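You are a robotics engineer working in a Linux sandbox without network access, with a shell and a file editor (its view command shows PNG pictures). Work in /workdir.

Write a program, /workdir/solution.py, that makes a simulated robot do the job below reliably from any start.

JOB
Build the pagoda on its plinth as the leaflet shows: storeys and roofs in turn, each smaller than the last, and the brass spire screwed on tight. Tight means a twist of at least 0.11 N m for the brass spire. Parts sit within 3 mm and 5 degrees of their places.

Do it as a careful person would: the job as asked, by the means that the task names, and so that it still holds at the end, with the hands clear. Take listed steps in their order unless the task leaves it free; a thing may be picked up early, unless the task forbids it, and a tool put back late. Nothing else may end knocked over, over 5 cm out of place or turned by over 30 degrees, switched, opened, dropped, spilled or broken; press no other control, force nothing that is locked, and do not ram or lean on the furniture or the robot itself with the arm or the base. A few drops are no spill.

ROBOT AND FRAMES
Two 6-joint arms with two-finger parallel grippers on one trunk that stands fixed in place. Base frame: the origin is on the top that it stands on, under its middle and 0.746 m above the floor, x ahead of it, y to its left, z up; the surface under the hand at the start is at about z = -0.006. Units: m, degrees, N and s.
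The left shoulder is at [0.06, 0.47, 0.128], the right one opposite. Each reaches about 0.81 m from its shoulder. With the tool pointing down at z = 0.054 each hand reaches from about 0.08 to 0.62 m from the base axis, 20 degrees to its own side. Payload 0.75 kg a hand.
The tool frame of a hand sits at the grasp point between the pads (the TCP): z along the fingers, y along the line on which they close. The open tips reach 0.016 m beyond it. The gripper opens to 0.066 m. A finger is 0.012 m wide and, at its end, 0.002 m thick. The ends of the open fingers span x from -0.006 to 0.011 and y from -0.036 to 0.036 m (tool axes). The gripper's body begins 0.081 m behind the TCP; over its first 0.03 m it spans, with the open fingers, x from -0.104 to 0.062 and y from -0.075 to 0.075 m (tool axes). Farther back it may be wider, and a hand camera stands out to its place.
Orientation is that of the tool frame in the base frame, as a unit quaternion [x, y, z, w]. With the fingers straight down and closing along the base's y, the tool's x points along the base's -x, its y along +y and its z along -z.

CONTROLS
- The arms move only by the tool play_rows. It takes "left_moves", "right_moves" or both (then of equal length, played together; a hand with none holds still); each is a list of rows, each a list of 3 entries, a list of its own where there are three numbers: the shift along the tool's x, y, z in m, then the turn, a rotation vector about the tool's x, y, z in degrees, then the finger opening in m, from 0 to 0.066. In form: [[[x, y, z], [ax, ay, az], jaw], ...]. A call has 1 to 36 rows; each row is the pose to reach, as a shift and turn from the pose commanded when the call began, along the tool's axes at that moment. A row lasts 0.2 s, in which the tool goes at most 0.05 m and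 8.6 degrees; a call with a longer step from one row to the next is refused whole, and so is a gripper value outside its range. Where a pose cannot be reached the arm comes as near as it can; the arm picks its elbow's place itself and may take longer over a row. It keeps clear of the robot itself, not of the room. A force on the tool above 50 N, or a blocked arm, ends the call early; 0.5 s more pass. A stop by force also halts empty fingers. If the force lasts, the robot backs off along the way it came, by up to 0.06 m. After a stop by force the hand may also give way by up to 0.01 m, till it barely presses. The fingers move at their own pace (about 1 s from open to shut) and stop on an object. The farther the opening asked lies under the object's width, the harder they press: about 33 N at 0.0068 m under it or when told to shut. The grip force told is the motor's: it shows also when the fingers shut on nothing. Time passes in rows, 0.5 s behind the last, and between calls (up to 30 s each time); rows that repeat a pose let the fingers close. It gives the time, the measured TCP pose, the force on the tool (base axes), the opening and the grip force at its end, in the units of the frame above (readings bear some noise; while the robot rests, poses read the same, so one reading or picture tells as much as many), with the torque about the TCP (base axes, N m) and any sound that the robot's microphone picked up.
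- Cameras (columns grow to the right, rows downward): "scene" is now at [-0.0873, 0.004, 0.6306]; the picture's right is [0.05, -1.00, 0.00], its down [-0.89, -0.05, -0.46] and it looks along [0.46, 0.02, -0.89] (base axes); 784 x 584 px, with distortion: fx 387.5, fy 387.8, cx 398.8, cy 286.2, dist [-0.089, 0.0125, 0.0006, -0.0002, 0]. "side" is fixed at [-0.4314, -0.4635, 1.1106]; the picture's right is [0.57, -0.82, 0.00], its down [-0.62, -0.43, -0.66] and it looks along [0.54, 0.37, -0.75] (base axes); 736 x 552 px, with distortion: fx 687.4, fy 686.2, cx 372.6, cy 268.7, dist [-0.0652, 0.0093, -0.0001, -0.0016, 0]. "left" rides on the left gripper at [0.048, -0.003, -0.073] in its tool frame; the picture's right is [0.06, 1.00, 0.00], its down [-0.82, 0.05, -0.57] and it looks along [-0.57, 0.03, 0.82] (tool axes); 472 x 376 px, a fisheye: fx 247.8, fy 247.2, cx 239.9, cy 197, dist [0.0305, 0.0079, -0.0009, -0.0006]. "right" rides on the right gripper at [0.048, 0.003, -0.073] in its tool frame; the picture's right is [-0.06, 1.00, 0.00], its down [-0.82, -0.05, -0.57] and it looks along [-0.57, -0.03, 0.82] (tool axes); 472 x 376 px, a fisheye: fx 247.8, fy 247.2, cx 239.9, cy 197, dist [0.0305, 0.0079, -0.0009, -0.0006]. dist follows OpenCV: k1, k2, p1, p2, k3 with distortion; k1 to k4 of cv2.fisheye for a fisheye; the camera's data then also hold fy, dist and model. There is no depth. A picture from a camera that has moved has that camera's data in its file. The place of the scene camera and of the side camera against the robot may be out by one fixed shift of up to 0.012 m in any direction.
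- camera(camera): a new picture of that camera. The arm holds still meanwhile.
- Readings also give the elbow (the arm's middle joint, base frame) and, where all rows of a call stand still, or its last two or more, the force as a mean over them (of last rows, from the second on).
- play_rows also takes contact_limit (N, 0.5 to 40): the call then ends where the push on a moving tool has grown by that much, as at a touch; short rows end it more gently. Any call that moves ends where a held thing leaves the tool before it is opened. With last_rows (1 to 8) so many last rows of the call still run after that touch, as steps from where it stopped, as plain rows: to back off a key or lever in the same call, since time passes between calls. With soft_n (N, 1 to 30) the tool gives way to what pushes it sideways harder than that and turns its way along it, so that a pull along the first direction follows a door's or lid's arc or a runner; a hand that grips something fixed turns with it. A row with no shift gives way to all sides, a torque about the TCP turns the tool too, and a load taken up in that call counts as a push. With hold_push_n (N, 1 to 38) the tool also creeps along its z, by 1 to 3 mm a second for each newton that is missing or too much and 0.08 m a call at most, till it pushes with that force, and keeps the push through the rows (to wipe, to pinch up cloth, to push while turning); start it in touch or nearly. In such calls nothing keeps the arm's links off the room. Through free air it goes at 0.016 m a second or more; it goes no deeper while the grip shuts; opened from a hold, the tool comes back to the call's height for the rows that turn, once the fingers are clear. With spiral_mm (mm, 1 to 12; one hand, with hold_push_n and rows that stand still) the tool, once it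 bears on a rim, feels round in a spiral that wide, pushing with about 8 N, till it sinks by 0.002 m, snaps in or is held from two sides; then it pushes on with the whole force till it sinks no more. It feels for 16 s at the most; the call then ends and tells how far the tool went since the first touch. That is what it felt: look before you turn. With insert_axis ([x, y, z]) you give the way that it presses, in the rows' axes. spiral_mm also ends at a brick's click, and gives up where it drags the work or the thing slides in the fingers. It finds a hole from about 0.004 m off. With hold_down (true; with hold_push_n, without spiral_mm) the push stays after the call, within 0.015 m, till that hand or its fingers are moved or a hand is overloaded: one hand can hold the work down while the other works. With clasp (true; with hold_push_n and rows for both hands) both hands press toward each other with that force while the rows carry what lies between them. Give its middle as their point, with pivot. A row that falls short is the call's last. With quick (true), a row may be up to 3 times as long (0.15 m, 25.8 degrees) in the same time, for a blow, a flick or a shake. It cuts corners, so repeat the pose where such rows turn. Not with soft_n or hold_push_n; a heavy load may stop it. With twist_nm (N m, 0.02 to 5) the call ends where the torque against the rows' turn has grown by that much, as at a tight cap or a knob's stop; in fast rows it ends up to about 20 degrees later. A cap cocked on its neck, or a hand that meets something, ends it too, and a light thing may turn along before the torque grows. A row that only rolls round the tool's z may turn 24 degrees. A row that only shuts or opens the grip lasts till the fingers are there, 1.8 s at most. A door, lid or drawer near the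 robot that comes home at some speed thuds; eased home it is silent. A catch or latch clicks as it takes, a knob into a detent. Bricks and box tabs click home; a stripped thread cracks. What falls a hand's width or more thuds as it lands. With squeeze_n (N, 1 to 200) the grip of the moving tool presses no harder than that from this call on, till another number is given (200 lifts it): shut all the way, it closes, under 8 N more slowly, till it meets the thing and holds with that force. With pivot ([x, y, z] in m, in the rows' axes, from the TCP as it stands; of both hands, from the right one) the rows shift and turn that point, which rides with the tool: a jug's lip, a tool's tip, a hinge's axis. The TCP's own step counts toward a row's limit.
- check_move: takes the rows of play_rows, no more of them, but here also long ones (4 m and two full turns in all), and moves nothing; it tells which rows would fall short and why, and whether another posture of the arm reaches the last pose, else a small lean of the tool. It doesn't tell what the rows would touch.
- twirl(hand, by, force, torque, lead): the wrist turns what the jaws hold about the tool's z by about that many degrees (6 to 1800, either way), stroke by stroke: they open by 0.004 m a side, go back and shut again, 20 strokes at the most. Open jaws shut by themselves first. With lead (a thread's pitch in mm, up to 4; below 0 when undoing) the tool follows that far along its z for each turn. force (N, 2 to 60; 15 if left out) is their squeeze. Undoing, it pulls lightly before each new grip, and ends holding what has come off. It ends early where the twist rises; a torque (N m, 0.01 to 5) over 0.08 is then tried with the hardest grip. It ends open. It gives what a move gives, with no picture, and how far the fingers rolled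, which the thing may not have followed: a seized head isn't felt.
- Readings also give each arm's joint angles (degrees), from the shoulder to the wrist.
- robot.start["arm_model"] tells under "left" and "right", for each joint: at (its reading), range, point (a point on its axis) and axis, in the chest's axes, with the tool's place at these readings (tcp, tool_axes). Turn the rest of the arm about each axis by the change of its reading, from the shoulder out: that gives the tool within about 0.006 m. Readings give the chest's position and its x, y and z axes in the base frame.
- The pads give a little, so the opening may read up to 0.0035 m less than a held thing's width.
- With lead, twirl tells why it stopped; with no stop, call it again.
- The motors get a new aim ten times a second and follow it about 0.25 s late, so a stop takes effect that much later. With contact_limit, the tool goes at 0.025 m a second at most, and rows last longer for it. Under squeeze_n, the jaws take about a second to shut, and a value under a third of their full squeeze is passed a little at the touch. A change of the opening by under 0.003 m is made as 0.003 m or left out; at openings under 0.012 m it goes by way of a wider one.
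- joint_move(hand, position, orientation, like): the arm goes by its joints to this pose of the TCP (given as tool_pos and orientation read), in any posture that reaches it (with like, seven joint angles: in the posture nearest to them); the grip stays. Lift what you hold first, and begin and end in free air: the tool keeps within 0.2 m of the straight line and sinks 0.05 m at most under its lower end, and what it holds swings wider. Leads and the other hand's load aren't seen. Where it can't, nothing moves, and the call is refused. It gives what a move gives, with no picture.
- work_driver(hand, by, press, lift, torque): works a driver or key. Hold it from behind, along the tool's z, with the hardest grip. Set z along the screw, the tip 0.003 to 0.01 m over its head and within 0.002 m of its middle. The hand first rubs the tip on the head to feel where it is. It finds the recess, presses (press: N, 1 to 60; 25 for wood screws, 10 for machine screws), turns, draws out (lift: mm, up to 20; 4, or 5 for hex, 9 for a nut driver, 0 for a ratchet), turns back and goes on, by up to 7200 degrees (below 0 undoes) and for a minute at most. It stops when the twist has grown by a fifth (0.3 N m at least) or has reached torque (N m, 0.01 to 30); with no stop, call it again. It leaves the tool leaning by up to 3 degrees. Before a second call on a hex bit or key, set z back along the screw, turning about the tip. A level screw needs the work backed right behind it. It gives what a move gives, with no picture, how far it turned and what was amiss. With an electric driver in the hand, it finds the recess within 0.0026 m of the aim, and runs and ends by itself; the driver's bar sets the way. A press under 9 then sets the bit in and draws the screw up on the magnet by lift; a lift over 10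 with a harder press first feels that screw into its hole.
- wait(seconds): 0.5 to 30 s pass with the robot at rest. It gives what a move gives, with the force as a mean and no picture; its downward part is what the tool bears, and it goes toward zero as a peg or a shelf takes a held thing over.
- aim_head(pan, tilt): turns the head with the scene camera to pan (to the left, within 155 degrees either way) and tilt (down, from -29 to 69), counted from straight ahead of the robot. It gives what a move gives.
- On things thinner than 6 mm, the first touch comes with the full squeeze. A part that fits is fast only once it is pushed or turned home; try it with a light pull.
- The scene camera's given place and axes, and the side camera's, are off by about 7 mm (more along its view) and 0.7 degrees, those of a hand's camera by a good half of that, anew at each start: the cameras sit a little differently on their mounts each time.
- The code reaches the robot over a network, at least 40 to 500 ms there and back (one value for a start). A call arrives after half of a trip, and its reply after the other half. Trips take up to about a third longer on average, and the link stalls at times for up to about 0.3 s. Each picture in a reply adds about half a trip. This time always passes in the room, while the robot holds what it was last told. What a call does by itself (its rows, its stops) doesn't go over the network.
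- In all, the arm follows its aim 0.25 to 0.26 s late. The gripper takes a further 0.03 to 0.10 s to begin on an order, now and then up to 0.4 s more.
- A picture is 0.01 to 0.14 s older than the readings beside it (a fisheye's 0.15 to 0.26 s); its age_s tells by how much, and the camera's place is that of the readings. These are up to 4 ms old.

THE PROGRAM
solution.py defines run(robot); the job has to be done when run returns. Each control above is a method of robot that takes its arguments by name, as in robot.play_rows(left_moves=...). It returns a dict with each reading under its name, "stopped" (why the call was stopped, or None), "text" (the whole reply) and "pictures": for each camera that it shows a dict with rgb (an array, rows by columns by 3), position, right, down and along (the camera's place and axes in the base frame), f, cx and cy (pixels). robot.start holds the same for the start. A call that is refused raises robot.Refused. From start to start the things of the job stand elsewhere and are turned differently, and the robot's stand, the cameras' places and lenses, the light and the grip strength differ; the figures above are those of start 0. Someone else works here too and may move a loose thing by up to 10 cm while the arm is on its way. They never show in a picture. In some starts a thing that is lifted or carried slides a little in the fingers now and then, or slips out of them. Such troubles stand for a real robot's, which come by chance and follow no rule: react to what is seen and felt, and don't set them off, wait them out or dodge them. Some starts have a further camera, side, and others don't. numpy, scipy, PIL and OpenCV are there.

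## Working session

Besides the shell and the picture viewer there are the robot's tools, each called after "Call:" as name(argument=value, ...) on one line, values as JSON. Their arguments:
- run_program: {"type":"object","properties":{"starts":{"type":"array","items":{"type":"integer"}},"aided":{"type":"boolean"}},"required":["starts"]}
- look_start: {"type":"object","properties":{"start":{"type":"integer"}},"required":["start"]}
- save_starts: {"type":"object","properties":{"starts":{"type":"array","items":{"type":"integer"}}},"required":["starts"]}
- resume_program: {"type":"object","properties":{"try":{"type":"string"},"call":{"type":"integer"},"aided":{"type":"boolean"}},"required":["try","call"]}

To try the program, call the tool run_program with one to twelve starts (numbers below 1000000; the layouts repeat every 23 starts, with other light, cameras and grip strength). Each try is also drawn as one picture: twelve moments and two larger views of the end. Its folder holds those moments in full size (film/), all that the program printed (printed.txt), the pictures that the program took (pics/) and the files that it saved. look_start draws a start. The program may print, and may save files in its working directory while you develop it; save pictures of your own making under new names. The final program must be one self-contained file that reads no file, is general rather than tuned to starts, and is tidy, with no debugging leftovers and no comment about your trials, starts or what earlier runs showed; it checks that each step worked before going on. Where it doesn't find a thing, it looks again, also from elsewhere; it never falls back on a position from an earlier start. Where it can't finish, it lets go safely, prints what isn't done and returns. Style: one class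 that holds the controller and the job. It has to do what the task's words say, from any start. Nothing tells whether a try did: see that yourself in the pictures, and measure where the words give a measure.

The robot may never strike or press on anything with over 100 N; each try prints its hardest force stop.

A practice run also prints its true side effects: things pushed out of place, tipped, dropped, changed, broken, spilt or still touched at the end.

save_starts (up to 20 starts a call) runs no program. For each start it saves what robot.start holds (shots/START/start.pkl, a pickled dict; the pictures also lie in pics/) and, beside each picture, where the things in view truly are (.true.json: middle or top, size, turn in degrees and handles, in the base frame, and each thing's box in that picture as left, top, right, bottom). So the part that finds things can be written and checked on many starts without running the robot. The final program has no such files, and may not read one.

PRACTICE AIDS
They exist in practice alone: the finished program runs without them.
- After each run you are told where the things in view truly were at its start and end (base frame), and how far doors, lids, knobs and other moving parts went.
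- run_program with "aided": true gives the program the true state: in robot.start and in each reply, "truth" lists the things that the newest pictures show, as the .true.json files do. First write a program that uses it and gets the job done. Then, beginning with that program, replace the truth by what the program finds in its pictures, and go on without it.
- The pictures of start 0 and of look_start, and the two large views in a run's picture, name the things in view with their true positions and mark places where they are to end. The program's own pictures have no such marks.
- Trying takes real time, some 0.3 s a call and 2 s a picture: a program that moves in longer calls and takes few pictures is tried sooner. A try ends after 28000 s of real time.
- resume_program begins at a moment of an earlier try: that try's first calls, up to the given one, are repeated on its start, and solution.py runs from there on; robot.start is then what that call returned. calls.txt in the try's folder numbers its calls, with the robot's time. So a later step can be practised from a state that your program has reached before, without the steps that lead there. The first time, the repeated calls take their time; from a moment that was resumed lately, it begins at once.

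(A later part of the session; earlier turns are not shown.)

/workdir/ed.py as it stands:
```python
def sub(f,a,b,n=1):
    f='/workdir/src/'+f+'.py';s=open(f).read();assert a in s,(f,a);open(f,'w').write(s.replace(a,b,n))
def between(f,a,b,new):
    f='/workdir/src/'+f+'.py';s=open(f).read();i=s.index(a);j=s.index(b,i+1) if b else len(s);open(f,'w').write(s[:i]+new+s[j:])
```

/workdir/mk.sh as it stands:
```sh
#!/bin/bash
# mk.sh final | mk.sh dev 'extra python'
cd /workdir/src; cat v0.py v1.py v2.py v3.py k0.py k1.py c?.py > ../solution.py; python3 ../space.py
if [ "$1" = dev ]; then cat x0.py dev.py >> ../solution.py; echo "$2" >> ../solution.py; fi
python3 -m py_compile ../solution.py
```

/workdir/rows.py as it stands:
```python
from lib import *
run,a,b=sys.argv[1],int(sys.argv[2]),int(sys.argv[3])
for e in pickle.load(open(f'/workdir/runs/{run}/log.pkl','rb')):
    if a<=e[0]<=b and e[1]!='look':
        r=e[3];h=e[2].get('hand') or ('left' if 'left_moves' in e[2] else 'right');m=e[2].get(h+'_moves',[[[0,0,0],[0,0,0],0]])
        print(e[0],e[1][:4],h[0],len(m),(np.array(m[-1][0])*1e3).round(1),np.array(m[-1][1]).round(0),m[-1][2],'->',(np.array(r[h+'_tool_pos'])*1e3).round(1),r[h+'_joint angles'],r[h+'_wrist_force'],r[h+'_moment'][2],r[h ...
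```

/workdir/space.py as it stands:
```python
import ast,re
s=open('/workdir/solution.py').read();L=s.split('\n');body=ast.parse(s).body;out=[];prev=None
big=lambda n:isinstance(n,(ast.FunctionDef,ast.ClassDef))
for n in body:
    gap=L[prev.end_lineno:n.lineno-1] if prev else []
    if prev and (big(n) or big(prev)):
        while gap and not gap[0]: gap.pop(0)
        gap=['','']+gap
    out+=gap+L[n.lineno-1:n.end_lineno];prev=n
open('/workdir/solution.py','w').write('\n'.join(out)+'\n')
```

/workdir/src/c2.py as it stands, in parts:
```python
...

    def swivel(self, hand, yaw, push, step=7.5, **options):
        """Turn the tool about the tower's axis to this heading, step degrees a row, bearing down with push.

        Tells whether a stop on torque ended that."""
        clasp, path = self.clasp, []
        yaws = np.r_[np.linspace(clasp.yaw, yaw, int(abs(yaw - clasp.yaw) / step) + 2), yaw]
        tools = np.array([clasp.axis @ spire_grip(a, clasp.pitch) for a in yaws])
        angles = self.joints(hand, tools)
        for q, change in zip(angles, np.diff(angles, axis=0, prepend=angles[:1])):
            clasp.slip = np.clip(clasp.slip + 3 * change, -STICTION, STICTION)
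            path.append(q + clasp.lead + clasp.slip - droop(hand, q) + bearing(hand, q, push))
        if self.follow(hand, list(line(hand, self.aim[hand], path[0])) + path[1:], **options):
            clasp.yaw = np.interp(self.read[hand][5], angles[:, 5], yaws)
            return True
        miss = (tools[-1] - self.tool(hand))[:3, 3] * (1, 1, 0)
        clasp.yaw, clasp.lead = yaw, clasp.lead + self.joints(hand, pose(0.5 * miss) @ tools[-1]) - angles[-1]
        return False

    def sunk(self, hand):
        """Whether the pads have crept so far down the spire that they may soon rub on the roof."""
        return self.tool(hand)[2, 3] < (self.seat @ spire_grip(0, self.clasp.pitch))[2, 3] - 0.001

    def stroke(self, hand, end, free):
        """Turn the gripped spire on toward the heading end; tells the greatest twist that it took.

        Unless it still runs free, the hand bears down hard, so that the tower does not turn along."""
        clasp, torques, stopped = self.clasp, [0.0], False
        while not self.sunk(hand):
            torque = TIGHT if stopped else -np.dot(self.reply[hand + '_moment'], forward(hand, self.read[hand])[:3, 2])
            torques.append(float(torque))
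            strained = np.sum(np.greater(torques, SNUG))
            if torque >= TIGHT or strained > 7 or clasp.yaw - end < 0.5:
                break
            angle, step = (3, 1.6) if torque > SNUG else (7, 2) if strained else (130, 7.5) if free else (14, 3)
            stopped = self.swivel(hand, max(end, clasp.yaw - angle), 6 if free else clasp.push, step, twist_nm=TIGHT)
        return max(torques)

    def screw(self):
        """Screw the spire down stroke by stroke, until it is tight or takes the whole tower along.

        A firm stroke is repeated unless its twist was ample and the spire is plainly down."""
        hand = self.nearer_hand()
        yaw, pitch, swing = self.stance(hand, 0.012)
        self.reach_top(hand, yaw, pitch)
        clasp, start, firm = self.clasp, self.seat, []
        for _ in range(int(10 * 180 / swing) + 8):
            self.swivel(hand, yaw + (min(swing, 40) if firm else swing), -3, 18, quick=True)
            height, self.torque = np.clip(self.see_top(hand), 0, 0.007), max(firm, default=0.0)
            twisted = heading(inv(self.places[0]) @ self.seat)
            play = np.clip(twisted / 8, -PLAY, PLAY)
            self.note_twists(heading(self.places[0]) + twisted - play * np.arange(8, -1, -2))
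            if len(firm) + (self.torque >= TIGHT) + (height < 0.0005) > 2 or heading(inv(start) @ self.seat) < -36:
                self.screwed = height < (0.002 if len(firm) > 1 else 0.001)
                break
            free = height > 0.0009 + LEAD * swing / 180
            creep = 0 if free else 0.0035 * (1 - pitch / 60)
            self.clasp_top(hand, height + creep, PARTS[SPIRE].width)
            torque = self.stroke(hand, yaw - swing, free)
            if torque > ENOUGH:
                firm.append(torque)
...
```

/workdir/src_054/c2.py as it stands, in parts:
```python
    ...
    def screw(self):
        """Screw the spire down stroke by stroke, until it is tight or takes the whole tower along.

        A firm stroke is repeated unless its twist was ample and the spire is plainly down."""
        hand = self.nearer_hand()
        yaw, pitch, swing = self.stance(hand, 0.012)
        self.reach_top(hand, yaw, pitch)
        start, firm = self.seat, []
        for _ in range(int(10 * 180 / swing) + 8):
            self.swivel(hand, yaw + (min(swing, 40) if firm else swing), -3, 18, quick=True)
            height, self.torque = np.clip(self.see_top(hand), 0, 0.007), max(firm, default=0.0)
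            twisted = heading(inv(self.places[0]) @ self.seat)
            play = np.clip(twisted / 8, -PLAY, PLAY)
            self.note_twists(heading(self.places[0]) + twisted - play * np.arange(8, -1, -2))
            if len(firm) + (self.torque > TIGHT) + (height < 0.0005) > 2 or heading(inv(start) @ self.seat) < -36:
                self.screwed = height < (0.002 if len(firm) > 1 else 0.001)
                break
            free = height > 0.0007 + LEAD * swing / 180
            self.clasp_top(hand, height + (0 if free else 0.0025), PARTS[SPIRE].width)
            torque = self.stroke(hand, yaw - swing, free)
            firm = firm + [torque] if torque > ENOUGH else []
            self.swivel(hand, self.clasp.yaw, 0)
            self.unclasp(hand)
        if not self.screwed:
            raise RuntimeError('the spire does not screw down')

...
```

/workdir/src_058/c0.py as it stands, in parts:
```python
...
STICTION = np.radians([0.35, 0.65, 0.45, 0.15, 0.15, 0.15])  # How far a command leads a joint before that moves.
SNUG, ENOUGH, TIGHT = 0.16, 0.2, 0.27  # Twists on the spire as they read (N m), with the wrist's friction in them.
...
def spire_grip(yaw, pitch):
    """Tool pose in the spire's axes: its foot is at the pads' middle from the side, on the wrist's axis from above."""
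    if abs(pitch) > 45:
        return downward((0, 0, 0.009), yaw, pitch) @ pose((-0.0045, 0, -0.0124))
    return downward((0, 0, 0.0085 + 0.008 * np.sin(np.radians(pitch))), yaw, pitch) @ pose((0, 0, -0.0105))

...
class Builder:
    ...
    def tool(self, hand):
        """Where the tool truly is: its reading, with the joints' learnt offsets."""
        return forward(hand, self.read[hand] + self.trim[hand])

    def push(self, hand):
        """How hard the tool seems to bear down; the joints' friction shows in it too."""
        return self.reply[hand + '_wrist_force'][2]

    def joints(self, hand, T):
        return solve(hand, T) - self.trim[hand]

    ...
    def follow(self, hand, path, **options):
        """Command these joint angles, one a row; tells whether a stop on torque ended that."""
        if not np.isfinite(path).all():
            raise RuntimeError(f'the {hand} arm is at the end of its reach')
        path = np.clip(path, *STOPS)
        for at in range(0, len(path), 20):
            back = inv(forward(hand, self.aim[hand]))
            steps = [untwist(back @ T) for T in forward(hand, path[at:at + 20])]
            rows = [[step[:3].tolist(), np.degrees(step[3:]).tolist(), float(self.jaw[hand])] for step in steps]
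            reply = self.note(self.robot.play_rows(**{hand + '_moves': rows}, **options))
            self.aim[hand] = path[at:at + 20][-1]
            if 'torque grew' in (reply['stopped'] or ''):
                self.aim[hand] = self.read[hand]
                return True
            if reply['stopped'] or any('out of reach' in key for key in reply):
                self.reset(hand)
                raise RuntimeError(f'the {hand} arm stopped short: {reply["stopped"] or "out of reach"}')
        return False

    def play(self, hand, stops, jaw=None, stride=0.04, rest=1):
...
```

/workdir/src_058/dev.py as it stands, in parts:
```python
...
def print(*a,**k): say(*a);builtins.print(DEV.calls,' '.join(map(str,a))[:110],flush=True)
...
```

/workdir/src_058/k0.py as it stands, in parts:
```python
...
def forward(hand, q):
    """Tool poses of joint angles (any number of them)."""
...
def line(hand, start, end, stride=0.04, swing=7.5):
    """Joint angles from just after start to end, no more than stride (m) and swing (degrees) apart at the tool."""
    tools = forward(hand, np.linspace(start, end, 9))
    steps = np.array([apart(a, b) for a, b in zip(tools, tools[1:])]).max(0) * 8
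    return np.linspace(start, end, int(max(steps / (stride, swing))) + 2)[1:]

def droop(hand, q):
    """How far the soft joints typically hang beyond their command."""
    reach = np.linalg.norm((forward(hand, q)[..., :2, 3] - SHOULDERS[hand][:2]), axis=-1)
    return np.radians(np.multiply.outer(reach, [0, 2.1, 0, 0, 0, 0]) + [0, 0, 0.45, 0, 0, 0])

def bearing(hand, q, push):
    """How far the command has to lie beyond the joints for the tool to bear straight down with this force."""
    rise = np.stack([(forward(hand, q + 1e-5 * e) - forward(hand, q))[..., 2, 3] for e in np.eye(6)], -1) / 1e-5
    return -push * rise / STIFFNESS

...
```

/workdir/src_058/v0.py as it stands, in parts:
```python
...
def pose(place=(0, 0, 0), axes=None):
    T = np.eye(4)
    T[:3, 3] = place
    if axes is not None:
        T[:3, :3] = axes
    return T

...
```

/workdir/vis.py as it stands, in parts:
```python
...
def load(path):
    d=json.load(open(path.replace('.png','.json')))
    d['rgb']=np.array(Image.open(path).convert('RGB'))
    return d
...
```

```bash
cd /workdir && awk '/ inspect/{exit} /  top |swivel|!/' runs/059_start320/log.txt | tail -7 | sed 's/true.*roof/roof/' | cut -c1-130; c=$(grep "torque grew" runs/059_start320/log.txt | head -1 | cut -d' ' -f1); python3 rows.py 059_start320 $((c-22)) $((c+4)) | cut -c1-190; c=$(grep "torque grew" runs/059_start321/log.txt | head -1 | cut -d' ' -f1); python3 rows.py 059_start321 $((c-3)) $((c+1)) | cut -c1-190
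```

```text
660  top 0.65 0.77 h 1.4 [418.9 -68.  255.7] 6.6 roof -173.0 0 plinth -172.0 t 1122.9
672  top 0.64 0.76 h 1.3 [419.4 -67.5 255.5] 7.1 roof -173.0 0 plinth -172.0 t 1146.7
682  top 0.63 0.76 h 0.9 [419.3 -68.1 255.9] 6.6 roof -173.0 0 plinth -172.0 t 1166.4
700  top 0.65 0.77 h 0.7 [420.8 -66.2 255.4] 6.2 roof -174.0 0 plinth -172.0 t 1198.5
722  top 0.65 0.80 h 0.4 [421.5 -64.4 255.5] 4.7 roof -175.0 0 plinth -172.0 t 1237.5
728    ! play_rows stopped in row 3 (right hand): the torque grew by the amount asked; th None
734  top 0.68 0.81 h 0.3 [421.6 -65.6 255.5] 3.9 roof -176.0 0 plinth -172.0 t 1255.7
706 play r 4 [-1.8  0.1  0.9] [1. 0. 3.] 0.0 -> [418.7 -70.7 277.3] [44.8, 22.6, 0.0, 52.5, 8.8, 82.4, -24.3] [0.5, -0.6, 13.1] 0.05 0.0212 
707 play r 6 [-1.3  0.7  0.7] [3. 0. 6.] 0.0 -> [417.9 -69.9 277.2] [46.2, 21.9, 0.0, 53.5, 5.5, 81.2, -16.3] [0.7, -1.3, 11.8] 0.03 0.0212 
708 play r 6 [-1.3  0.6  0.6] [3. 0. 6.] 0.0 -> [417.9 -68.6 277.5] [47.6, 21.9, 0.0, 53.5, 1.8, 80.9, -8.2] [-0.6, -3.0, 12.5] 0.06 0.0212 
709 play r 6 [-0.8  0.7  0.4] [3. 0. 6.] 0.0 -> [418.1 -68.1 277.5] [48.8, 22.1, 0.0, 53.1, -1.2, 81.1, -0.1] [-1.0, -1.7, 10.9] 0.06 0.0212 
710 play r 6 [-2.1  1.3  6. ] [3. 0. 6.] 0.0 -> [418.4 -64.4 277.2] [50.4, 23.2, 0.0, 51.4, -5.1, 82.2, 8.2] [-2.4, -4.5, 13.4] 0.06 0.0212 
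711 play r 6 [0.7 0.4 1.6] [3. 0. 6.] 0.0 -> [419.1 -63.2 277.1] [51.6, 24.0, 0.0, 50.2, -8.4, 83.0, 16.3] [1.0, 0.0, 18.6] -0.01 0.0212 
712 play r 6 [ 0.9  0.2 -0.7] [3. 0. 6.] 0.0 -> [418. -64. 277.] [52.8, 24.5, 0.0, 49.6, -11.5, 84.2, 24.2] [-1.3, -3.2, 14.7] 0.05 0.0212 
713 play r 6 [ 0.2  0.5 -0.4] [ 3. -0.  6.] 0.0 -> [417.6 -63.7 277. ] [53.9, 26.2, 0.0, 46.8, -14.5, 87.1, 31.5] [-1.5, -3.3, 12.9] 0.07 0.0212 
714 play r 6 [-0.1  0.6 -0.3] [ 3. -0.  6.] 0.0 -> [417.6 -63.2 277.1] [54.9, 28.2, 0.0, 43.5, -17.0, 90.2, 38.5] [-1.3, -4.0, 13.5] 0.08 0.0212 
715 play r 6 [-0.1  0.6 -0.3] [ 3. -0.  6.] 0.0 -> [416.9 -62.6 276.9] [55.9, 31.0, 0.0, 38.8, -19.6, 94.3, 45.1] [-1.4, -3.3, 13.0] 0.09 0.0212 
716 play r 6 [-0.4  0.4 -0.1] [2. 0. 5.] 0.0 -> [416.8 -62.6 276.9] [56.4, 33.8, 0.0, 33.9, -21.4, 98.4, 50.3] [-2.1, -3.9, 13.4] 0.11 0.0212 
717 play r 3 [-13.4  -2.3 -23.4] [-3. -3.  1.] 0.0 -> [419.3 -59.4 277.5] [56.4, 33.7, 0.0, 34.1, -21.4, 97.1, 50.3] [2.9, 4.2, 7.0] -0.04 0.0212 
718 play r 3 [0. 0. 0.] [0. 0. 0.] 0.035 -> [418.  -60.  276.8] [56.4, 33.8, 0.0, 33.9, -21.2, 97.6, 50.3] [-4.3, -6.0, -4.7] 0.0 0.0351 
719 play r 13 [-9.4 -9.6 -2.7] [-31.  -2. -67.] 0.035 -> [421.  -67.9 283.2] [43.7, 22.8, 0.0, 51.5, 12.0, 82.1, -30.4] [-4.4, -3.7, -2.8] -0.08 0.0351 
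720 play r 3 [0. 0. 0.] [-0.  0. -0.] 0.066 -> [420.7 -68.1 282.8] [43.7, 22.9, 0.0, 51.5, 12.1, 82.3, -30.4] [-5.3, -4.6, -4.2] -0.05 0.0661 
721 play r 4 [ 0.8 -1.2  1. ] [-11.  -0. -23.] 0.066 -> [423.  -68.7 282.2] [40.2, 31.7, 0.0, 36.8, 21.2, 95.9, -54.6] [-4.9, -5.0, -3.3] -0.08 0.0661 
723 play r 6 [-0.6  3.3 -0.8] [-0.  1. -0.] 0.066 -> [426.2 -68.6 275.9] [40.2, 33.0, 0.0, 35.4, 20.7, 96.8, -54.5] [5.5, 5.0, 2.7] 0.01 0.0661 
724 play r 6 [-2.2  2.2 -0.1] [-0. -0. -0.] 0.066 -> [424.1 -65.8 275.3] [40.6, 33.4, 0.0, 34.9, 20.7, 97.0, -54.4] [6.7, 7.3, 3.8] -0.04 0.0661 
725 play r 6 [ 0.1  0.6 -1.1] [ 0. -0. -0.] 0.066 -> [422.2 -66.2 276.8] [40.6, 32.8, 0.0, 35.8, 20.9, 96.7, -54.6] [6.7, 6.8, 3.2] -0.01 0.0661 
726 play r 6 [ 0.1 -0.5 -0.2] [ 0. -0. -0.] 0.066 -> [423.9 -67.1 276. ] [40.6, 32.6, 0.0, 36.2, 20.4, 96.3, -54.6] [6.6, 5.7, 3.1] -0.04 0.0661 
727 play r 3 [0. 0. 0.] [-0. -0. -0.] 0.0 -> [423.6 -66.6 275.8] [40.6, 32.5, 0.0, 36.5, 20.5, 96.0, -54.7] [5.4, 5.6, 3.1] -0.06 0.0215 
728 play r 7 [13.3  6.1 24.9] [ 3.  4. 14.] 0.0 -> [422.1 -68.5 276.1] [40.6, 32.0, 0.0, 37.1, 20.3, 96.1, -54.2] [-5.2, -3.5, 0.5] -0.08 0.0215 stopped in row 3 (right hand):
729 play r 3 [-10.9   5.7 -16.8] [ 2. -2. -1.] 0.0 -> [420.  -67.5 284.8] [40.8, 30.8, 0.0, 37.7, 20.4, 95.2, -54.4] [4.5, 2.2, 0.3] -0.06 0.0215 
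730 play r 3 [-0.  0.  0.] [ 0. -0.  0.] 0.035 -> [419.2 -67.4 287.9] [40.9, 30.5, 0.0, 37.7, 20.4, 95.1, -54.4] [6.7, 5.1, 4.1] -0.03 0.0345 
731 play r 7 [-3.9 -0.5 -5.3] [13. -0. 27.] 0.035 -> [418.3 -64.3 295.4] [45.1, 21.6, 0.0, 51.5, 9.5, 80.7, -25.2] [5.2, 5.2, 2.9] 0.07 0.0345 
732 play r 3 [0. 0. 0.] [0. 0. 0.] 0.066 -> [418.5 -64.7 295.5] [45.1, 21.6, 0.0, 51.5, 9.3, 80.7, -25.2] [3.8, 2.3, 1.8] 0.02 0.0655 
690 play r 7 [0.4 0.5 1.9] [ 7. -0. 13.] 0.0 -> [392.3 -76.7 283.3] [48.7, 11.8, 0.0, 69.2, 3.1, 69.4, 2.1] [1.8, 1.0, 15.0] 0.1 0.0216 
691 play r 7 [-1.4  0.5  9. ] [ 7.  0. 12.] 0.0 -> [393.3 -73.8 281.5] [52.3, 13.4, 0.0, 66.9, -6.5, 71.5, 20.8] [-2.4, -2.7, 14.3] 0.08 0.0214 
692 play r 7 [0.3 1.2 0.7] [ 7. -0. 12.] 0.0 -> [393.5 -72.9 279.5] [55.2, 16.1, 0.0, 63.2, -14.0, 76.3, 37.4] [-3.4, -4.1, 12.9] 0.15 0.0211 
693 play r 7 [0.1 1.8 0.4] [ 7. -0. 12.] 0.0 -> [393.5 -71.5 278.4] [57.4, 19.4, 0.0, 58.4, -19.5, 82.1, 49.5] [0.3, 1.9, 4.2] 0.2 0.0211 stopped in row 6 (right hand):
694 play r 3 [-8.1  3.3 -9.8] [-3. -2.  1.] 0.0 -> [396.5 -68.6 280.3] [57.0, 19.1, 0.0, 58.7, -18.7, 80.3, 49.0] [3.1, 4.1, 0.2] 0.16 0.0211 
```

```bash
cd /workdir && cat > t61.py <<'EOF'
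import pickle,glob,collections,os,numpy as np
from types import SimpleNamespace
from multiprocessing import Pool
def f(p):
    try: L=pickle.load(open(p,'rb'))
    except Exception: return []
    return [(w.strip(),p) for e in L if e[1]!='look' and isinstance(e[3],dict) and 'heard' in e[3] for w in str(e[3]['heard']).split(',')]
if __name__=='__main__':
    R=sum(Pool(4).map(f,glob.glob('runs/*/log.pkl')),[])
    print(collections.Counter(w for w,p in R)); print(sorted({p[5:-8] for w,p in R}))
EOF
python3 t61.py; cat > /tmp/e.py <<'EOF'
import sys;sys.path.insert(0,'/workdir')
from ed import *
between('c2','        clasp, torques, stopped = self.clasp','    def screw(','''        clasp, torques = self.clasp, [0.0]
        while not self.sunk(hand):
            torque = float(-np.dot(self.reply[hand + '_moment'], forward(hand, self.read[hand])[:3, 2]))
            torques.append(torque)
            strained = np.sum(np.greater(torques, SNUG))
            if torque > TIGHT or strained > 7 or clasp.yaw - end < 0.5:
                break
            angle, step = (3, 1.6) if torque > SNUG else (7, 2) if strained else (130, 7.5) if free else (12, 2.5)
            self.swivel(hand, max(end, clasp.yaw - angle), 6 if free else clasp.push, step)
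        return max(torques)

''')
sub('c2','(self.torque >= TIGHT)','(self.torque > TIGHT)')
between('c2','    def swivel(','    def sunk(','''    def swivel(self, hand, yaw, push, step=7.5, **options):
        """Turn the tool about the tower's axis to this heading, step degrees a row, bearing down with push."""
        clasp, path = self.clasp, []
        yaws = np.r_[np.linspace(clasp.yaw, yaw, int(abs(yaw - clasp.yaw) / step) + 2), yaw]
        tools = np.array([clasp.axis @ spire_grip(a, clasp.pitch) for a in yaws])
        angles = self.joints(hand, tools)
        for q, change in zip(angles, np.diff(angles, axis=0, prepend=angles[:1])):
            clasp.slip = np.clip(clasp.slip + 3 * change, -STICTION, STICTION)
            path.append(q + clasp.lead + clasp.slip - droop(hand, q) + bearing(hand, q, push))
        self.follow(hand, list(line(hand, self.aim[hand], path[0])) + path[1:], **options)
        miss = (tools[-1] - self.tool(hand))[:3, 3] * (1, 1, 0)
        clasp.yaw, clasp.lead = yaw, clasp.lead + self.joints(hand, pose(0.5 * miss) @ tools[-1]) - angles[-1]

''')
sub('c0','''"""Command these joint angles, one a row; tells whether a stop on torque ended that."""''','''"""Command these joint angles, one a row."""''')
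sub('c0','''            if 'torque grew' in (reply['stopped'] or ''):
                self.aim[hand] = self.read[hand]
                return True
''','')
sub('c0','''or "out of reach"}')
        return False
''','''or "out of reach"}')
''')
EOF
python3 /tmp/e.py; ./mk.sh dev 'VERBOSE=False'; awk 'length>120' src/c?.py; sed -n '/def follow(/,/def play/p' src/c0.py
```

```text
Counter({'thud': 15})
['027_start5', '030_start95', '035_start150', '036_start166', '036_start182', '036_start183', '041_start215', '042_start221', '042_start223', '052_start268', '055_start282']
    def follow(self, hand, path, **options):
        """Command these joint angles, one a row."""
        if not np.isfinite(path).all():
            raise RuntimeError(f'the {hand} arm is at the end of its reach')
        path = np.clip(path, *STOPS)
        for at in range(0, len(path), 20):
            back = inv(forward(hand, self.aim[hand]))
            steps = [untwist(back @ T) for T in forward(hand, path[at:at + 20])]
            rows = [[step[:3].tolist(), np.degrees(step[3:]).tolist(), float(self.jaw[hand])] for step in steps]
            reply = self.note(self.robot.play_rows(**{hand + '_moves': rows}, **options))
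            self.aim[hand] = path[at:at + 20][-1]
            if reply['stopped'] or any('out of reach' in key for key in reply):
                self.reset(hand)
                raise RuntimeError(f'the {hand} arm stopped short: {reply["stopped"] or "out of reach"}')

    def play(self, hand, stops, jaw=None, stride=0.04, rest=1):
```

```bash
cd /workdir && ls && cat mk.sh && wc -l src/* && cat src/c2*
```

```text
__pycache__
col.py
dump.py
e.py
ed.py
ev.py
final_043.py
final_044.py
fing.pkl
fing.py
gaps.pkl
geo.pkl
geo.py
geo2.py
geo3.py
geo4.pkl
geo4.py
hyst.pkl
kin.py
lib.py
m.jpg
m0.txt
m1.txt
m2.txt
mk.sh
mkstate.py
mock.py
mont.py
oor.py
pics
pre_tidy.py
rows.py
runs
shots
solution.py
space.py
src
src_026
src_027
src_028
src_030
src_036
src_041
src_042
src_045
src_054
src_058
st_036_start180_368.pkl
start0
t1.py
t10.py
t11.py
t12.py
t13.py
t14.py
t15.py
t16.py
t17.py
t18.py
t19.py
t2.py
t20.py
t21.py
t22.py
t23.py
t24.py
t25.py
t26.py
t27.py
t28.py
t29.py
t3.py
t30.py
t31.py
t32.py
t33.py
t34.py
t35.py
t36.py
t37.py
t38.py
t4.py
t40.py
t41.py
t42.py
t43.py
t44.py
t45.py
t46.py
t47.py
t48.py
t49.py
t5.py
t50.py
t51.py
t52.py
t53.py
t54.py
t55.py
t56.py
t57.py
t58.py
t59.py
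t6.py
t60.py
t61.py
t7.py
t8.py
t9.py
vis.py
wrap.py
#!/bin/bash
# mk.sh final | mk.sh dev 'extra python'
cd /workdir/src; cat v0.py v1.py v2.py v3.py k0.py k1.py c?.py > ../solution.py; python3 ../space.py
if [ "$1" = dev ]; then cat x0.py dev.py >> ../solution.py; echo "$2" >> ../solution.py; fi
python3 -m py_compile ../solution.py
   476 src/c0.py
   330 src/c1.py
   259 src/c2.py
    68 src/c3.py
    97 src/dev.py
    10 src/e0.py
    17 src/e1.py
    20 src/e2.py
    19 src/e3.py
    28 src/e4.py
    13 src/e5.py
    24 src/e6.py
    85 src/k0.py
    70 src/k1.py
   145 src/v0.py
    97 src/v1.py
   104 src/v2.py
   142 src/v3.py
    11 src/x0.py
  2015 total
    # The spire

    def stance(self, hand, rise):
        """Heading, tilt and swing either way with which the tool can turn the spire, and go up by rise."""
        axis, options = pose(self.level(SPIRE)[:3, 3]), []
        out = axis[:3, 3] - SHOULDERS[hand]
        yaw = np.degrees(np.arctan2(out[1], out[0]))
        for pitch in range(0, 31, 5):
            for swing in range(20, 151, 10):
                yaws = yaw + np.linspace(-swing, swing, 7)
                tools = [lifted(axis, z) @ spire_grip(a, pitch) for a, z in [*product(yaws, (0, 0.012)), (yaw, rise)]]
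                room = self.room(hand, tools, range(SPIRE + 1), other=NOTHING).min()
                ease = min(slack(hand, tools, self.trim[hand]).min() / 2, room / 0.015)
                options.append((200 * min(ease, 1) + swing - 1.8 * pitch, yaw, pitch, swing))
                if ease < 1:
                    break
        return max(options)[1:]

    def nearer_hand(self):
        return min(SHOULDERS, key=lambda hand: np.linalg.norm(self.places[0][:3, 3] - SHOULDERS[hand]))

    def free_spire(self):
        """If the fingers have no room at the lying spire's foot, carry it off by its shaft; tells whether they did."""
        up, place = pose((0, 0, 0.022)), self.places[SPIRE]
        foot, shaft = (max(self.grasps(SPIRE, T, PARTS[SPIRE].pitches, jaw=jaw).values(), key=lambda grasp: grasp.ease)
                       for T, jaw in ((place, None), (place @ up, 0.023)))
        if not lies(place) or max(foot.ease, 0) > min(0.2, shaft.ease - 0.05):
            return False
        shaft.hold, shaft.width = up @ shaft.hold, 0.014
        self.pick(shaft)
        self.set_aside(shaft.hand)
        return True

    def crown(self):
        """Take the spire to its stud, or a step nearer to it: it has to stand before it can be held from above."""
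        self.survey([SPIRE])
        hand = self.nearer_hand()
        yaw, pitch, swing = self.stance(hand, 0.035)
        if not self.free_spire() and self.fetch(SPIRE, {(hand, pitch): 1}):
            self.travel(hand, pose(self.level(SPIRE)[:3, 3] - 0.028 * DOWN) @ spire_grip(yaw, pitch))
            self.mount_spire(hand)
            self.note_clasp(hand, yaw, pitch)
            self.unclasp(hand, yaw - min(swing, 45))

    def spire_offset(self, hand):
        """The held spire's pose in the axes of its seat, as this hand's own camera sees the two."""
        view = self.check_hold(hand)
        seen = inv(self.mount[hand]) @ self.held[hand].pose
        return inv(self.see_seat(view, [(PARTS[SPIRE].shape, seen)], spread(0.0015, 0.0015, 0.5, 0.6))) @ seen

    def caught(self, hand, height):
        """Whether the spire at this height is on the thread; in doubt a light pull tells, as the roof comes along."""
        if 0.0067 < height < 0.0085:
            start = self.tool(hand)[2, 3]
            for _ in range(6):
                if self.tool(hand)[2, 3] < start + 0.003:
                    self.shift(hand, -0.002 * DOWN)
            if self.spire_offset(hand)[2, 3] < min(height + 0.0015, 0.0085):
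                self.lower(hand, 0.012, 0.0025, 8)
                return True
        return height <= 0.0067

    def mount_spire(self, hand):
        """Set the held spire on its stud, so that the thread catches it."""
        load = self.held[hand]
        self.find_seat(hand, self.check_hold(hand), [(PARTS[SPIRE].shape, inv(self.mount[hand]) @ load.pose)])
        for attempt in range(28):
            offset = self.spire_offset(hand)
            aside, height, lean = np.linalg.norm(offset[:2, 3]), offset[2, 3], np.cross(offset[:3, 2], (0, 0, 1))
            over = 0.0105 < height < 0.016 and aside < min(0.0005 + 0.0001 * attempt, 0.001)
            if attempt and over and np.linalg.norm(lean) < 0.04:
                self.lower(hand, height, 0.0025, 8)
            elif height > 0.0085 or aside > 0.002 or np.linalg.norm(lean) > 0.08:
                hover = twist(np.r_[0, 0, 0.013, lean]) @ pose(axes=offset[:3, :3])
                self.nudge(hand, inv(offset) @ hover, 0.0007)
            elif self.caught(hand, height):
                self.held[hand] = None
                self.stack.append(self.next_seat())
                self.ease_off(hand, 0)
                return
        raise RuntimeError('the spire does not go onto its stud')

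    # Screwing

    def see_top(self, hand, span=0.006):
        """Note where the top roof is in this hand's picture; tells how high the spire stands over it."""
        view, tower, spire = self.look(hand), self.tower(), PARTS[SPIRE].shape
        others = [(shape, inv(view.pose) @ self.seat @ T) for shape, T in tower[:-1] + [(spire, pose((0, 0, 0.003)))]]
        found = search(view, tower[-1:], [self.seat @ turn('z', a) for a in range(-42, 43, 6)],
                       lattice(span, 0.002, (-span / 2, 0, span / 2)), spread(0.003, 0.003, 1, 4), others)
        if found.score < 0.35:
            self.survey([])
            raise RuntimeError('the top roof is not as expected')
        self.seat = view.pose @ found.pose
        rises = lattice(0, 1, np.arange(-0.004, 0.0041, 0.001))
        below = [(shape, found.pose @ T) for shape, T in tower[-3:]]
        stands = search(view, alone(SPIRE), [lifted(self.seat, 0.004)], rises, spread(0.0002, 0.002, 0.7, 0.1), below)
        if stands.score < 0.25:
            self.fallen[SPIRE], self.stack, self.screwed = self.seat, self.stack[:SPIRE], False
            raise RuntimeError('the spire is not on its stud')
        self.seat = upright(self.seat)
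        return (inv(found.pose) @ stands.pose)[2, 3]

    def note_clasp(self, hand, yaw, pitch):
        """Begin to count the tool's turns about the tower's axis, from about this heading."""
        now = heading(self.tool(hand) @ inv(spire_grip(yaw, 0)))
        self.clasp = SimpleNamespace(axis=pose(self.seat[:3, 3] - 0.006 * DOWN), yaw=yaw + now, pitch=pitch,
                                     slip=np.zeros(6), lead=np.zeros(6), push=16)

    def reach_top(self, hand, yaw, pitch):
        """Bring the open fingers to both sides of the spire."""
        if apart(self.tool(hand), self.level(SPIRE))[0] > 0.05:
            self.seat = self.level(SPIRE)
            self.travel(hand, pose(self.seat[:3, 3] - 0.012 * DOWN) @ spire_grip(yaw, pitch))
        self.see_top(hand, 0.014)
        self.note_clasp(hand, yaw, pitch)

    def clasp_top(self, hand, height, width):
        """Shut the fingers on the tower's axis, this high over the spire's seat."""
        clasp = self.clasp
        clasp.axis = pose(self.seat[:3, 3] - height * DOWN)
        goal = clasp.axis @ spire_grip(clasp.yaw, clasp.pitch)
        clasp.slip, q = self.approach(hand, goal, (0, 0, 0.0105), 0.001), self.joints(hand, goal)
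        clasp.lead = self.aim[hand] - q + droop(hand, q) - clasp.slip
        self.fingers(hand, 0)
        if not -0.005 < self.gap[hand] - width < 0.001:
            raise RuntimeError('the fingers missed the top of the tower')

    def unclasp(self, hand, yaw):
        """Let go of the spire, which can cling to a pad: open a little, roll off it, and only then open wide.

        The roll, to the heading yaw, has to go well beyond the play that the pegs have left that way."""
        self.fingers(hand, PARTS[SPIRE].width + 0.012)
        self.swivel(hand, yaw, -3)
        self.fingers(hand, OPEN)

    def swivel(self, hand, yaw, push, step=7.5, **options):
        """Turn the tool about the tower's axis to this heading, step degrees a row, bearing down with push."""
        clasp, path = self.clasp, []
        yaws = np.r_[np.linspace(clasp.yaw, yaw, int(abs(yaw - clasp.yaw) / step) + 2), yaw]
        tools = np.array([clasp.axis @ spire_grip(a, clasp.pitch) for a in yaws])
        angles = self.joints(hand, tools)
        for q, change in zip(angles, np.diff(angles, axis=0, prepend=angles[:1])):
            clasp.slip = np.clip(clasp.slip + 3 * change, -STICTION, STICTION)
            path.append(q + clasp.lead + clasp.slip - droop(hand, q) + bearing(hand, q, push))
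        self.follow(hand, list(line(hand, self.aim[hand], path[0])) + path[1:], **options)
        miss = (tools[-1] - self.tool(hand))[:3, 3] * (1, 1, 0)
        clasp.yaw, clasp.lead = yaw, clasp.lead + self.joints(hand, pose(0.5 * miss) @ tools[-1]) - angles[-1]

    def sunk(self, hand):
        """Whether the pads have crept so far down the spire that they may soon rub on the roof."""
        return self.tool(hand)[2, 3] < (self.seat @ spire_grip(0, self.clasp.pitch))[2, 3] - 0.001

    def stroke(self, hand, end, free):
        """Turn the gripped spire on toward the heading end; tells the greatest twist that it took.

        Unless it still runs free, the hand bears down hard, so that the tower does not turn along."""
        clasp, torques = self.clasp, [0.0]
        while not self.sunk(hand):
            torque = float(-np.dot(self.reply[hand + '_moment'], forward(hand, self.read[hand])[:3, 2]))
            torques.append(torque)
            strained = np.sum(np.greater(torques, SNUG))
            if torque > TIGHT or strained > 7 or clasp.yaw - end < 0.5:
                break
            angle, step = (3, 1.6) if torque > SNUG else (7, 2) if strained else (130, 7.5) if free else (12, 2.5)
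            self.swivel(hand, max(end, clasp.yaw - angle), 6 if free else clasp.push, step)
        return max(torques)

    def screw(self):
        """Screw the spire down stroke by stroke, until it is tight or takes the whole tower along.

        A firm stroke is repeated unless its twist was ample and the spire is plainly down."""
        hand = self.nearer_hand()
        yaw, pitch, swing = self.stance(hand, 0.012)
        self.reach_top(hand, yaw, pitch)
        clasp, start, firm = self.clasp, self.seat, []
        for _ in range(int(10 * 180 / swing) + 8):
            self.swivel(hand, yaw + (min(swing, 40) if firm else swing), -3, 18, quick=True)
            height, self.torque = np.clip(self.see_top(hand), 0, 0.007), max(firm, default=0.0)
            twisted = heading(inv(self.places[0]) @ self.seat)
            play = np.clip(twisted / 8, -PLAY, PLAY)
            self.note_twists(heading(self.places[0]) + twisted - play * np.arange(8, -1, -2))
            if len(firm) + (self.torque > TIGHT) + (height < 0.0005) > 2 or heading(inv(start) @ self.seat) < -36:
                self.screwed = height < (0.002 if len(firm) > 1 else 0.001)
                break
            free = height > 0.0009 + LEAD * swing / 180
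            creep = 0 if free else 0.0035 * (1 - pitch / 60)
            self.clasp_top(hand, height + creep, PARTS[SPIRE].width)
            torque = self.stroke(hand, yaw - swing, free)
            if torque > ENOUGH:
                firm.append(torque)
            elif not self.sunk(hand):
                firm = []
            if self.sunk(hand):
                clasp.push = max(0.75 * clasp.push, 6)
            self.swivel(hand, clasp.yaw, 0)
            self.unclasp(hand, clasp.yaw - 30 if clasp.yaw - 30 > yaw - swing else min(clasp.yaw + 75, yaw + swing))
        if not self.screwed:
            raise RuntimeError('the spire does not screw down')

    def note_twists(self, headings):
        """Note the headings of the plinth and the roofs, with each storey halfway between; tells all parts' twists."""
        twists = np.interp(range(SPIRE + 1), range(0, SPIRE, 2), (headings - headings[0] + 180) % 360 - 180)
        self.places[0] = pose(self.places[0][:3, 3]) @ turn('z', headings[0])
        self.stack = [pose(T[:3, 3]) @ turn('z', a) for T, a in zip(self.stack, twists)]
        return twists

    def inspect(self):
        """Measure with the head how each roof sits over the plinth; tells the largest used share of a tolerance.

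        The top's place counts from the first time, when the twist of screwing has centred all the pegs."""
        self.park()
        self.turn_head(0, 62)
        view = self.look('scene')
        self.follow_tower(view)
        seen, scores = [self.level(k) for k in range(SPIRE + 1)], {}
        for k in [8, 6, 4, 2, 0] * 2:
            found = self.see_level(view, k, seen)
            seen[k], scores[k] = view.pose @ found.pose, found.score
        if min(scores.values()) < 0.25:
            self.recount(view)
            raise RuntimeError(f'the {PARTS[min(scores, key=scores.get)].name} is not as expected')
        twists = self.note_twists(np.array([heading(T) for T in seen[:SPIRE:2]]))
        self.tops.append((seen[SPIRE - 1] - seen[0])[:3, 3] * (1, 1, 0))
        hidden = PLAY + np.abs(twists[1:SPIRE:2]) - np.abs(np.diff(twists[::2])) / 2
        return max(np.abs(twists).max() / 5, hidden.max() / 5, np.linalg.norm(self.tops[-1] - self.tops[0]) / 0.002)

    def straighten(self):
        """Undo the twist that screwing leaves in the pegs' play, by turning the top roof to and fro ever less.

        A plinth that has turned along is taken back first."""
        hand, twisted = self.nearer_hand(), heading(self.stack[SPIRE])
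        axis, astray = pose(self.level(SPIRE)[:3, 3]), heading(inv(self.places[0]) @ self.home)

        def swings(back):
            return back + PLAY * np.r_[[8, -8] * bool(back), 0.9 * np.array([7, -6, 5, -4, 3, -2, 1, 0])]

        def ease(yaw, pitch, back):
            tools = [lifted(axis, z) @ spire_grip(yaw + a, pitch)
                     for a in (twisted, *swings(back)[:2]) for z in (-0.012, 0.02)]
            room = self.room(hand, tools, range(SPIRE + 1)).min()
            return min(slack(hand, tools).min() / 8, room / 0.02, 1) - 0.01 * pitch + 0.02 * back

        backs = [0, astray / 2, astray] if astray > 12 else [0]
        options = product(heading(self.places[0]) + QUARTERS, range(0, 41, 5), backs)
        yaw, pitch, back = max(options, key=lambda option: ease(*option))
        self.reach_top(hand, yaw + twisted, pitch)
        yaw += heading(inv(self.level(SPIRE)) @ self.seat)
        self.swivel(hand, yaw + twisted, 0)
        self.clasp_top(hand, -0.0115, PARTS[SPIRE - 1].width)
        self.clasp.axis = pose(self.tops[0] - self.tops[-1]) @ self.clasp.axis
        for swing in swings(back):
            self.swivel(hand, yaw + swing, 1, 3)
        self.fingers(hand, OPEN)
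        self.note_twists(np.full(5, heading(self.places[0]) + back))
        self.shift(hand, -0.025 * DOWN)

    # The whole job
```

```bash
cd /workdir && ./mk.sh dev 'VERBOSE=False' && cat src/c3.py && cat t55.py t59.py t60.py
```

```text
    def recover(self):
        """Leave both hands empty and open."""
        for hand, load in self.held.items():
            if self.holds(hand):
                self.set_aside(hand)
            elif load:
                self.fallen[load.k], self.held[hand] = self.tool(hand), None
            if self.jaw[hand] < OPEN:
                self.fingers(hand, OPEN)

    def set_aside(self, hand):
        """Put the held part down on the handiest free spot."""
        load = self.held[hand]
        if apart(self.tool(hand) @ load.pose, self.level(load.k))[0] < 0.025:
            self.shift(hand, -0.02 * DOWN)
        self.survey([])
        for face in PARTS[load.k].faces:
            spot = None if setting(load, face) is None else self.best_spot(load, face, self.tool(hand)[:3, 3])
            if spot is not None:
                return self.put_down(hand, spot)
        raise RuntimeError(f'no spot on the table suits the {PARTS[load.k].name}')

    def advance(self):
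        """Do the next step of the job; tells whether all is done."""
        self.recover()
        if self.head is None:
            self.calibrate()
        elif len(self.stack) < SPIRE:
            self.add(len(self.stack))
        elif len(self.stack) == SPIRE:
            self.crown()
        elif not self.screwed:
            self.screw()
        elif self.inspect() < min(0.8 + 0.03 * len(self.tops), 1):
            return True
        else:
            self.straighten()
        return False

    def attempt(self, step):
        """The result of a step, or None if it went wrong."""
        try:
            return bool(step())
        except (RuntimeError, ValueError, LookupError, self.robot.Refused) as trouble:
            print(f'Trouble: {trouble}')
            self.troubles += 1
            return None

    def build(self):
        for _ in range(60):
            done = self.attempt(self.advance)
            if done or self.troubles > 15:
                break
        self.attempt(self.recover)
        self.attempt(self.park)
        missing = [f'the {part.name} is not set' for part in PARTS[len(self.stack):]]
        if not self.screwed or self.torque < ENOUGH:
            missing.append('the spire is not tight')
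        if self.screwed and not done:
            missing.append('the tower may be twisted')
        if missing:
            print('Not done: ' + ', '.join(missing) + '.')
        else:
            print(f'The pagoda is built; the twist on the spire read {self.torque:.2f} N m.')


def run(robot):
    Builder(robot).build()
import re,sys,glob
for f in sorted(sum([glob.glob(f'runs/{a}_*/log.txt') for a in sys.argv[1:]],[])):
    s=open(f).read()
    if ' inspect' not in s: continue
    s=s[:s.index(' inspect')]
    T=[[float(x) for x in m] for m in re.findall(r' top .* h ([-\d.]+) .* true \[.* ([-\d.]+)\] yaw ([-\d.]+) .* roof ([-\d.]+)',s)]
    if not T: continue
    sw=int(re.findall(r'stance .* (\d+)\)\n',s)[-1])
    tot=0
    for a,b in zip(T,T[1:]):
        d=-((b[2]-b[3])-(a[2]-a[3]));tot+=(d+20)%360-20
    print(f[5:-8],'h0',T[0][0],T[0][1],'h1',T[-1][0],T[-1][1],'turns %.2f'%(tot/360),'rel',(T[-1][2]-T[-1][3])%360,end=' | \n')
import pickle,glob,sys,re,numpy as np,os
from types import SimpleNamespace
from multiprocessing import Pool
from scipy.spatial.transform import Rotation
def f(d):
    L=pickle.load(open(d+'/log.pkl','rb'))
    s=open(d+'/log.txt').read()
    if ' inspect' in s: s=s[:s.index(' inspect')]
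    T=[[float(x) for x in m] for m in re.findall(r'(\d+)  top .* h ([-\d.]+) .* true \[.* ([-\d.]+)\] yaw ([-\d.]+) .* roof ([-\d.]+) .* plinth ([-\d.]+)',s)]
    if len(T)<3: return ''
    tot=0;out=[]
    for a,b in zip(T,T[1:]):
        left=2160-tot
        P=[e for e in L if e[1]=='play_rows' and a[0]<e[0]<b[0]]
        h='left' if 'left_moves' in P[0][2] else 'right'
        q0=None;o=[]
        for e in P:
            R=Rotation.from_quat(e[3][h+'_orientation']).as_matrix();y=np.degrees(np.arctan2(R[1,1],R[0,1]))
            if 'twist_nm' in e[2]:
                left+=(y-q0+180)%360-180
                M=-np.array(e[3][h+'_moment'])@R[:,2]
                if e[3]['stopped'] or left<0 or M>.16: o.append('%d:%02d%s'%(-left,round(100*M),'!%02d'%round(100*e[2]['twist_nm']) if e[3]['stopped'] else ''));msg=e[3]['stopped']
                if e[3]['stopped'] and len(sys.argv)==2: print(e[3]['stopped'])
            q0=y
        if o: out.append(' '.join(o[:12])+' (P%d)'%((b[5]-a[5]+180)%360-180))
        dd=-((b[3]-b[4])-(a[3]-a[4]));tot+=(dd+20)%360-20
    return d[5:].replace('_start','.')+' '+' | '.join(out[:2])
if __name__=='__main__':
    ds=sorted(d for a in sys.argv[1:] for d in glob.glob(f'runs/{a}*') if os.path.exists(d+'/log.pkl'))
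    print('\n'.join(x for x in Pool(4).map(f,ds) if x))
import re,sys,glob
for f in sorted(sum([glob.glob(f'runs/{a}*/log.txt') for a in sys.argv[1:]],[])):
    s=open(f).read()
    if ' inspect' in s: s=s[:s.index(' inspect')]
    T=[[float(x) for x in m] for m in re.findall(r' top .* h ([-\d.]+) .* true \[.* ([-\d.]+)\] yaw ([-\d.]+) .* roof ([-\d.]+) .* plinth ([-\d.]+)',s)]
    if not T: continue
    print(f[5:-8],re.findall(r'stance .* (\d+, \d+)\)\n',s)[-1],' '.join('%d/%d'%((-((b[2]-b[3])-(a[2]-a[3]))+20)%360-20,(b[3]-b[4]+45)%90-45) for a,b in zip(T,T[1:])))
```

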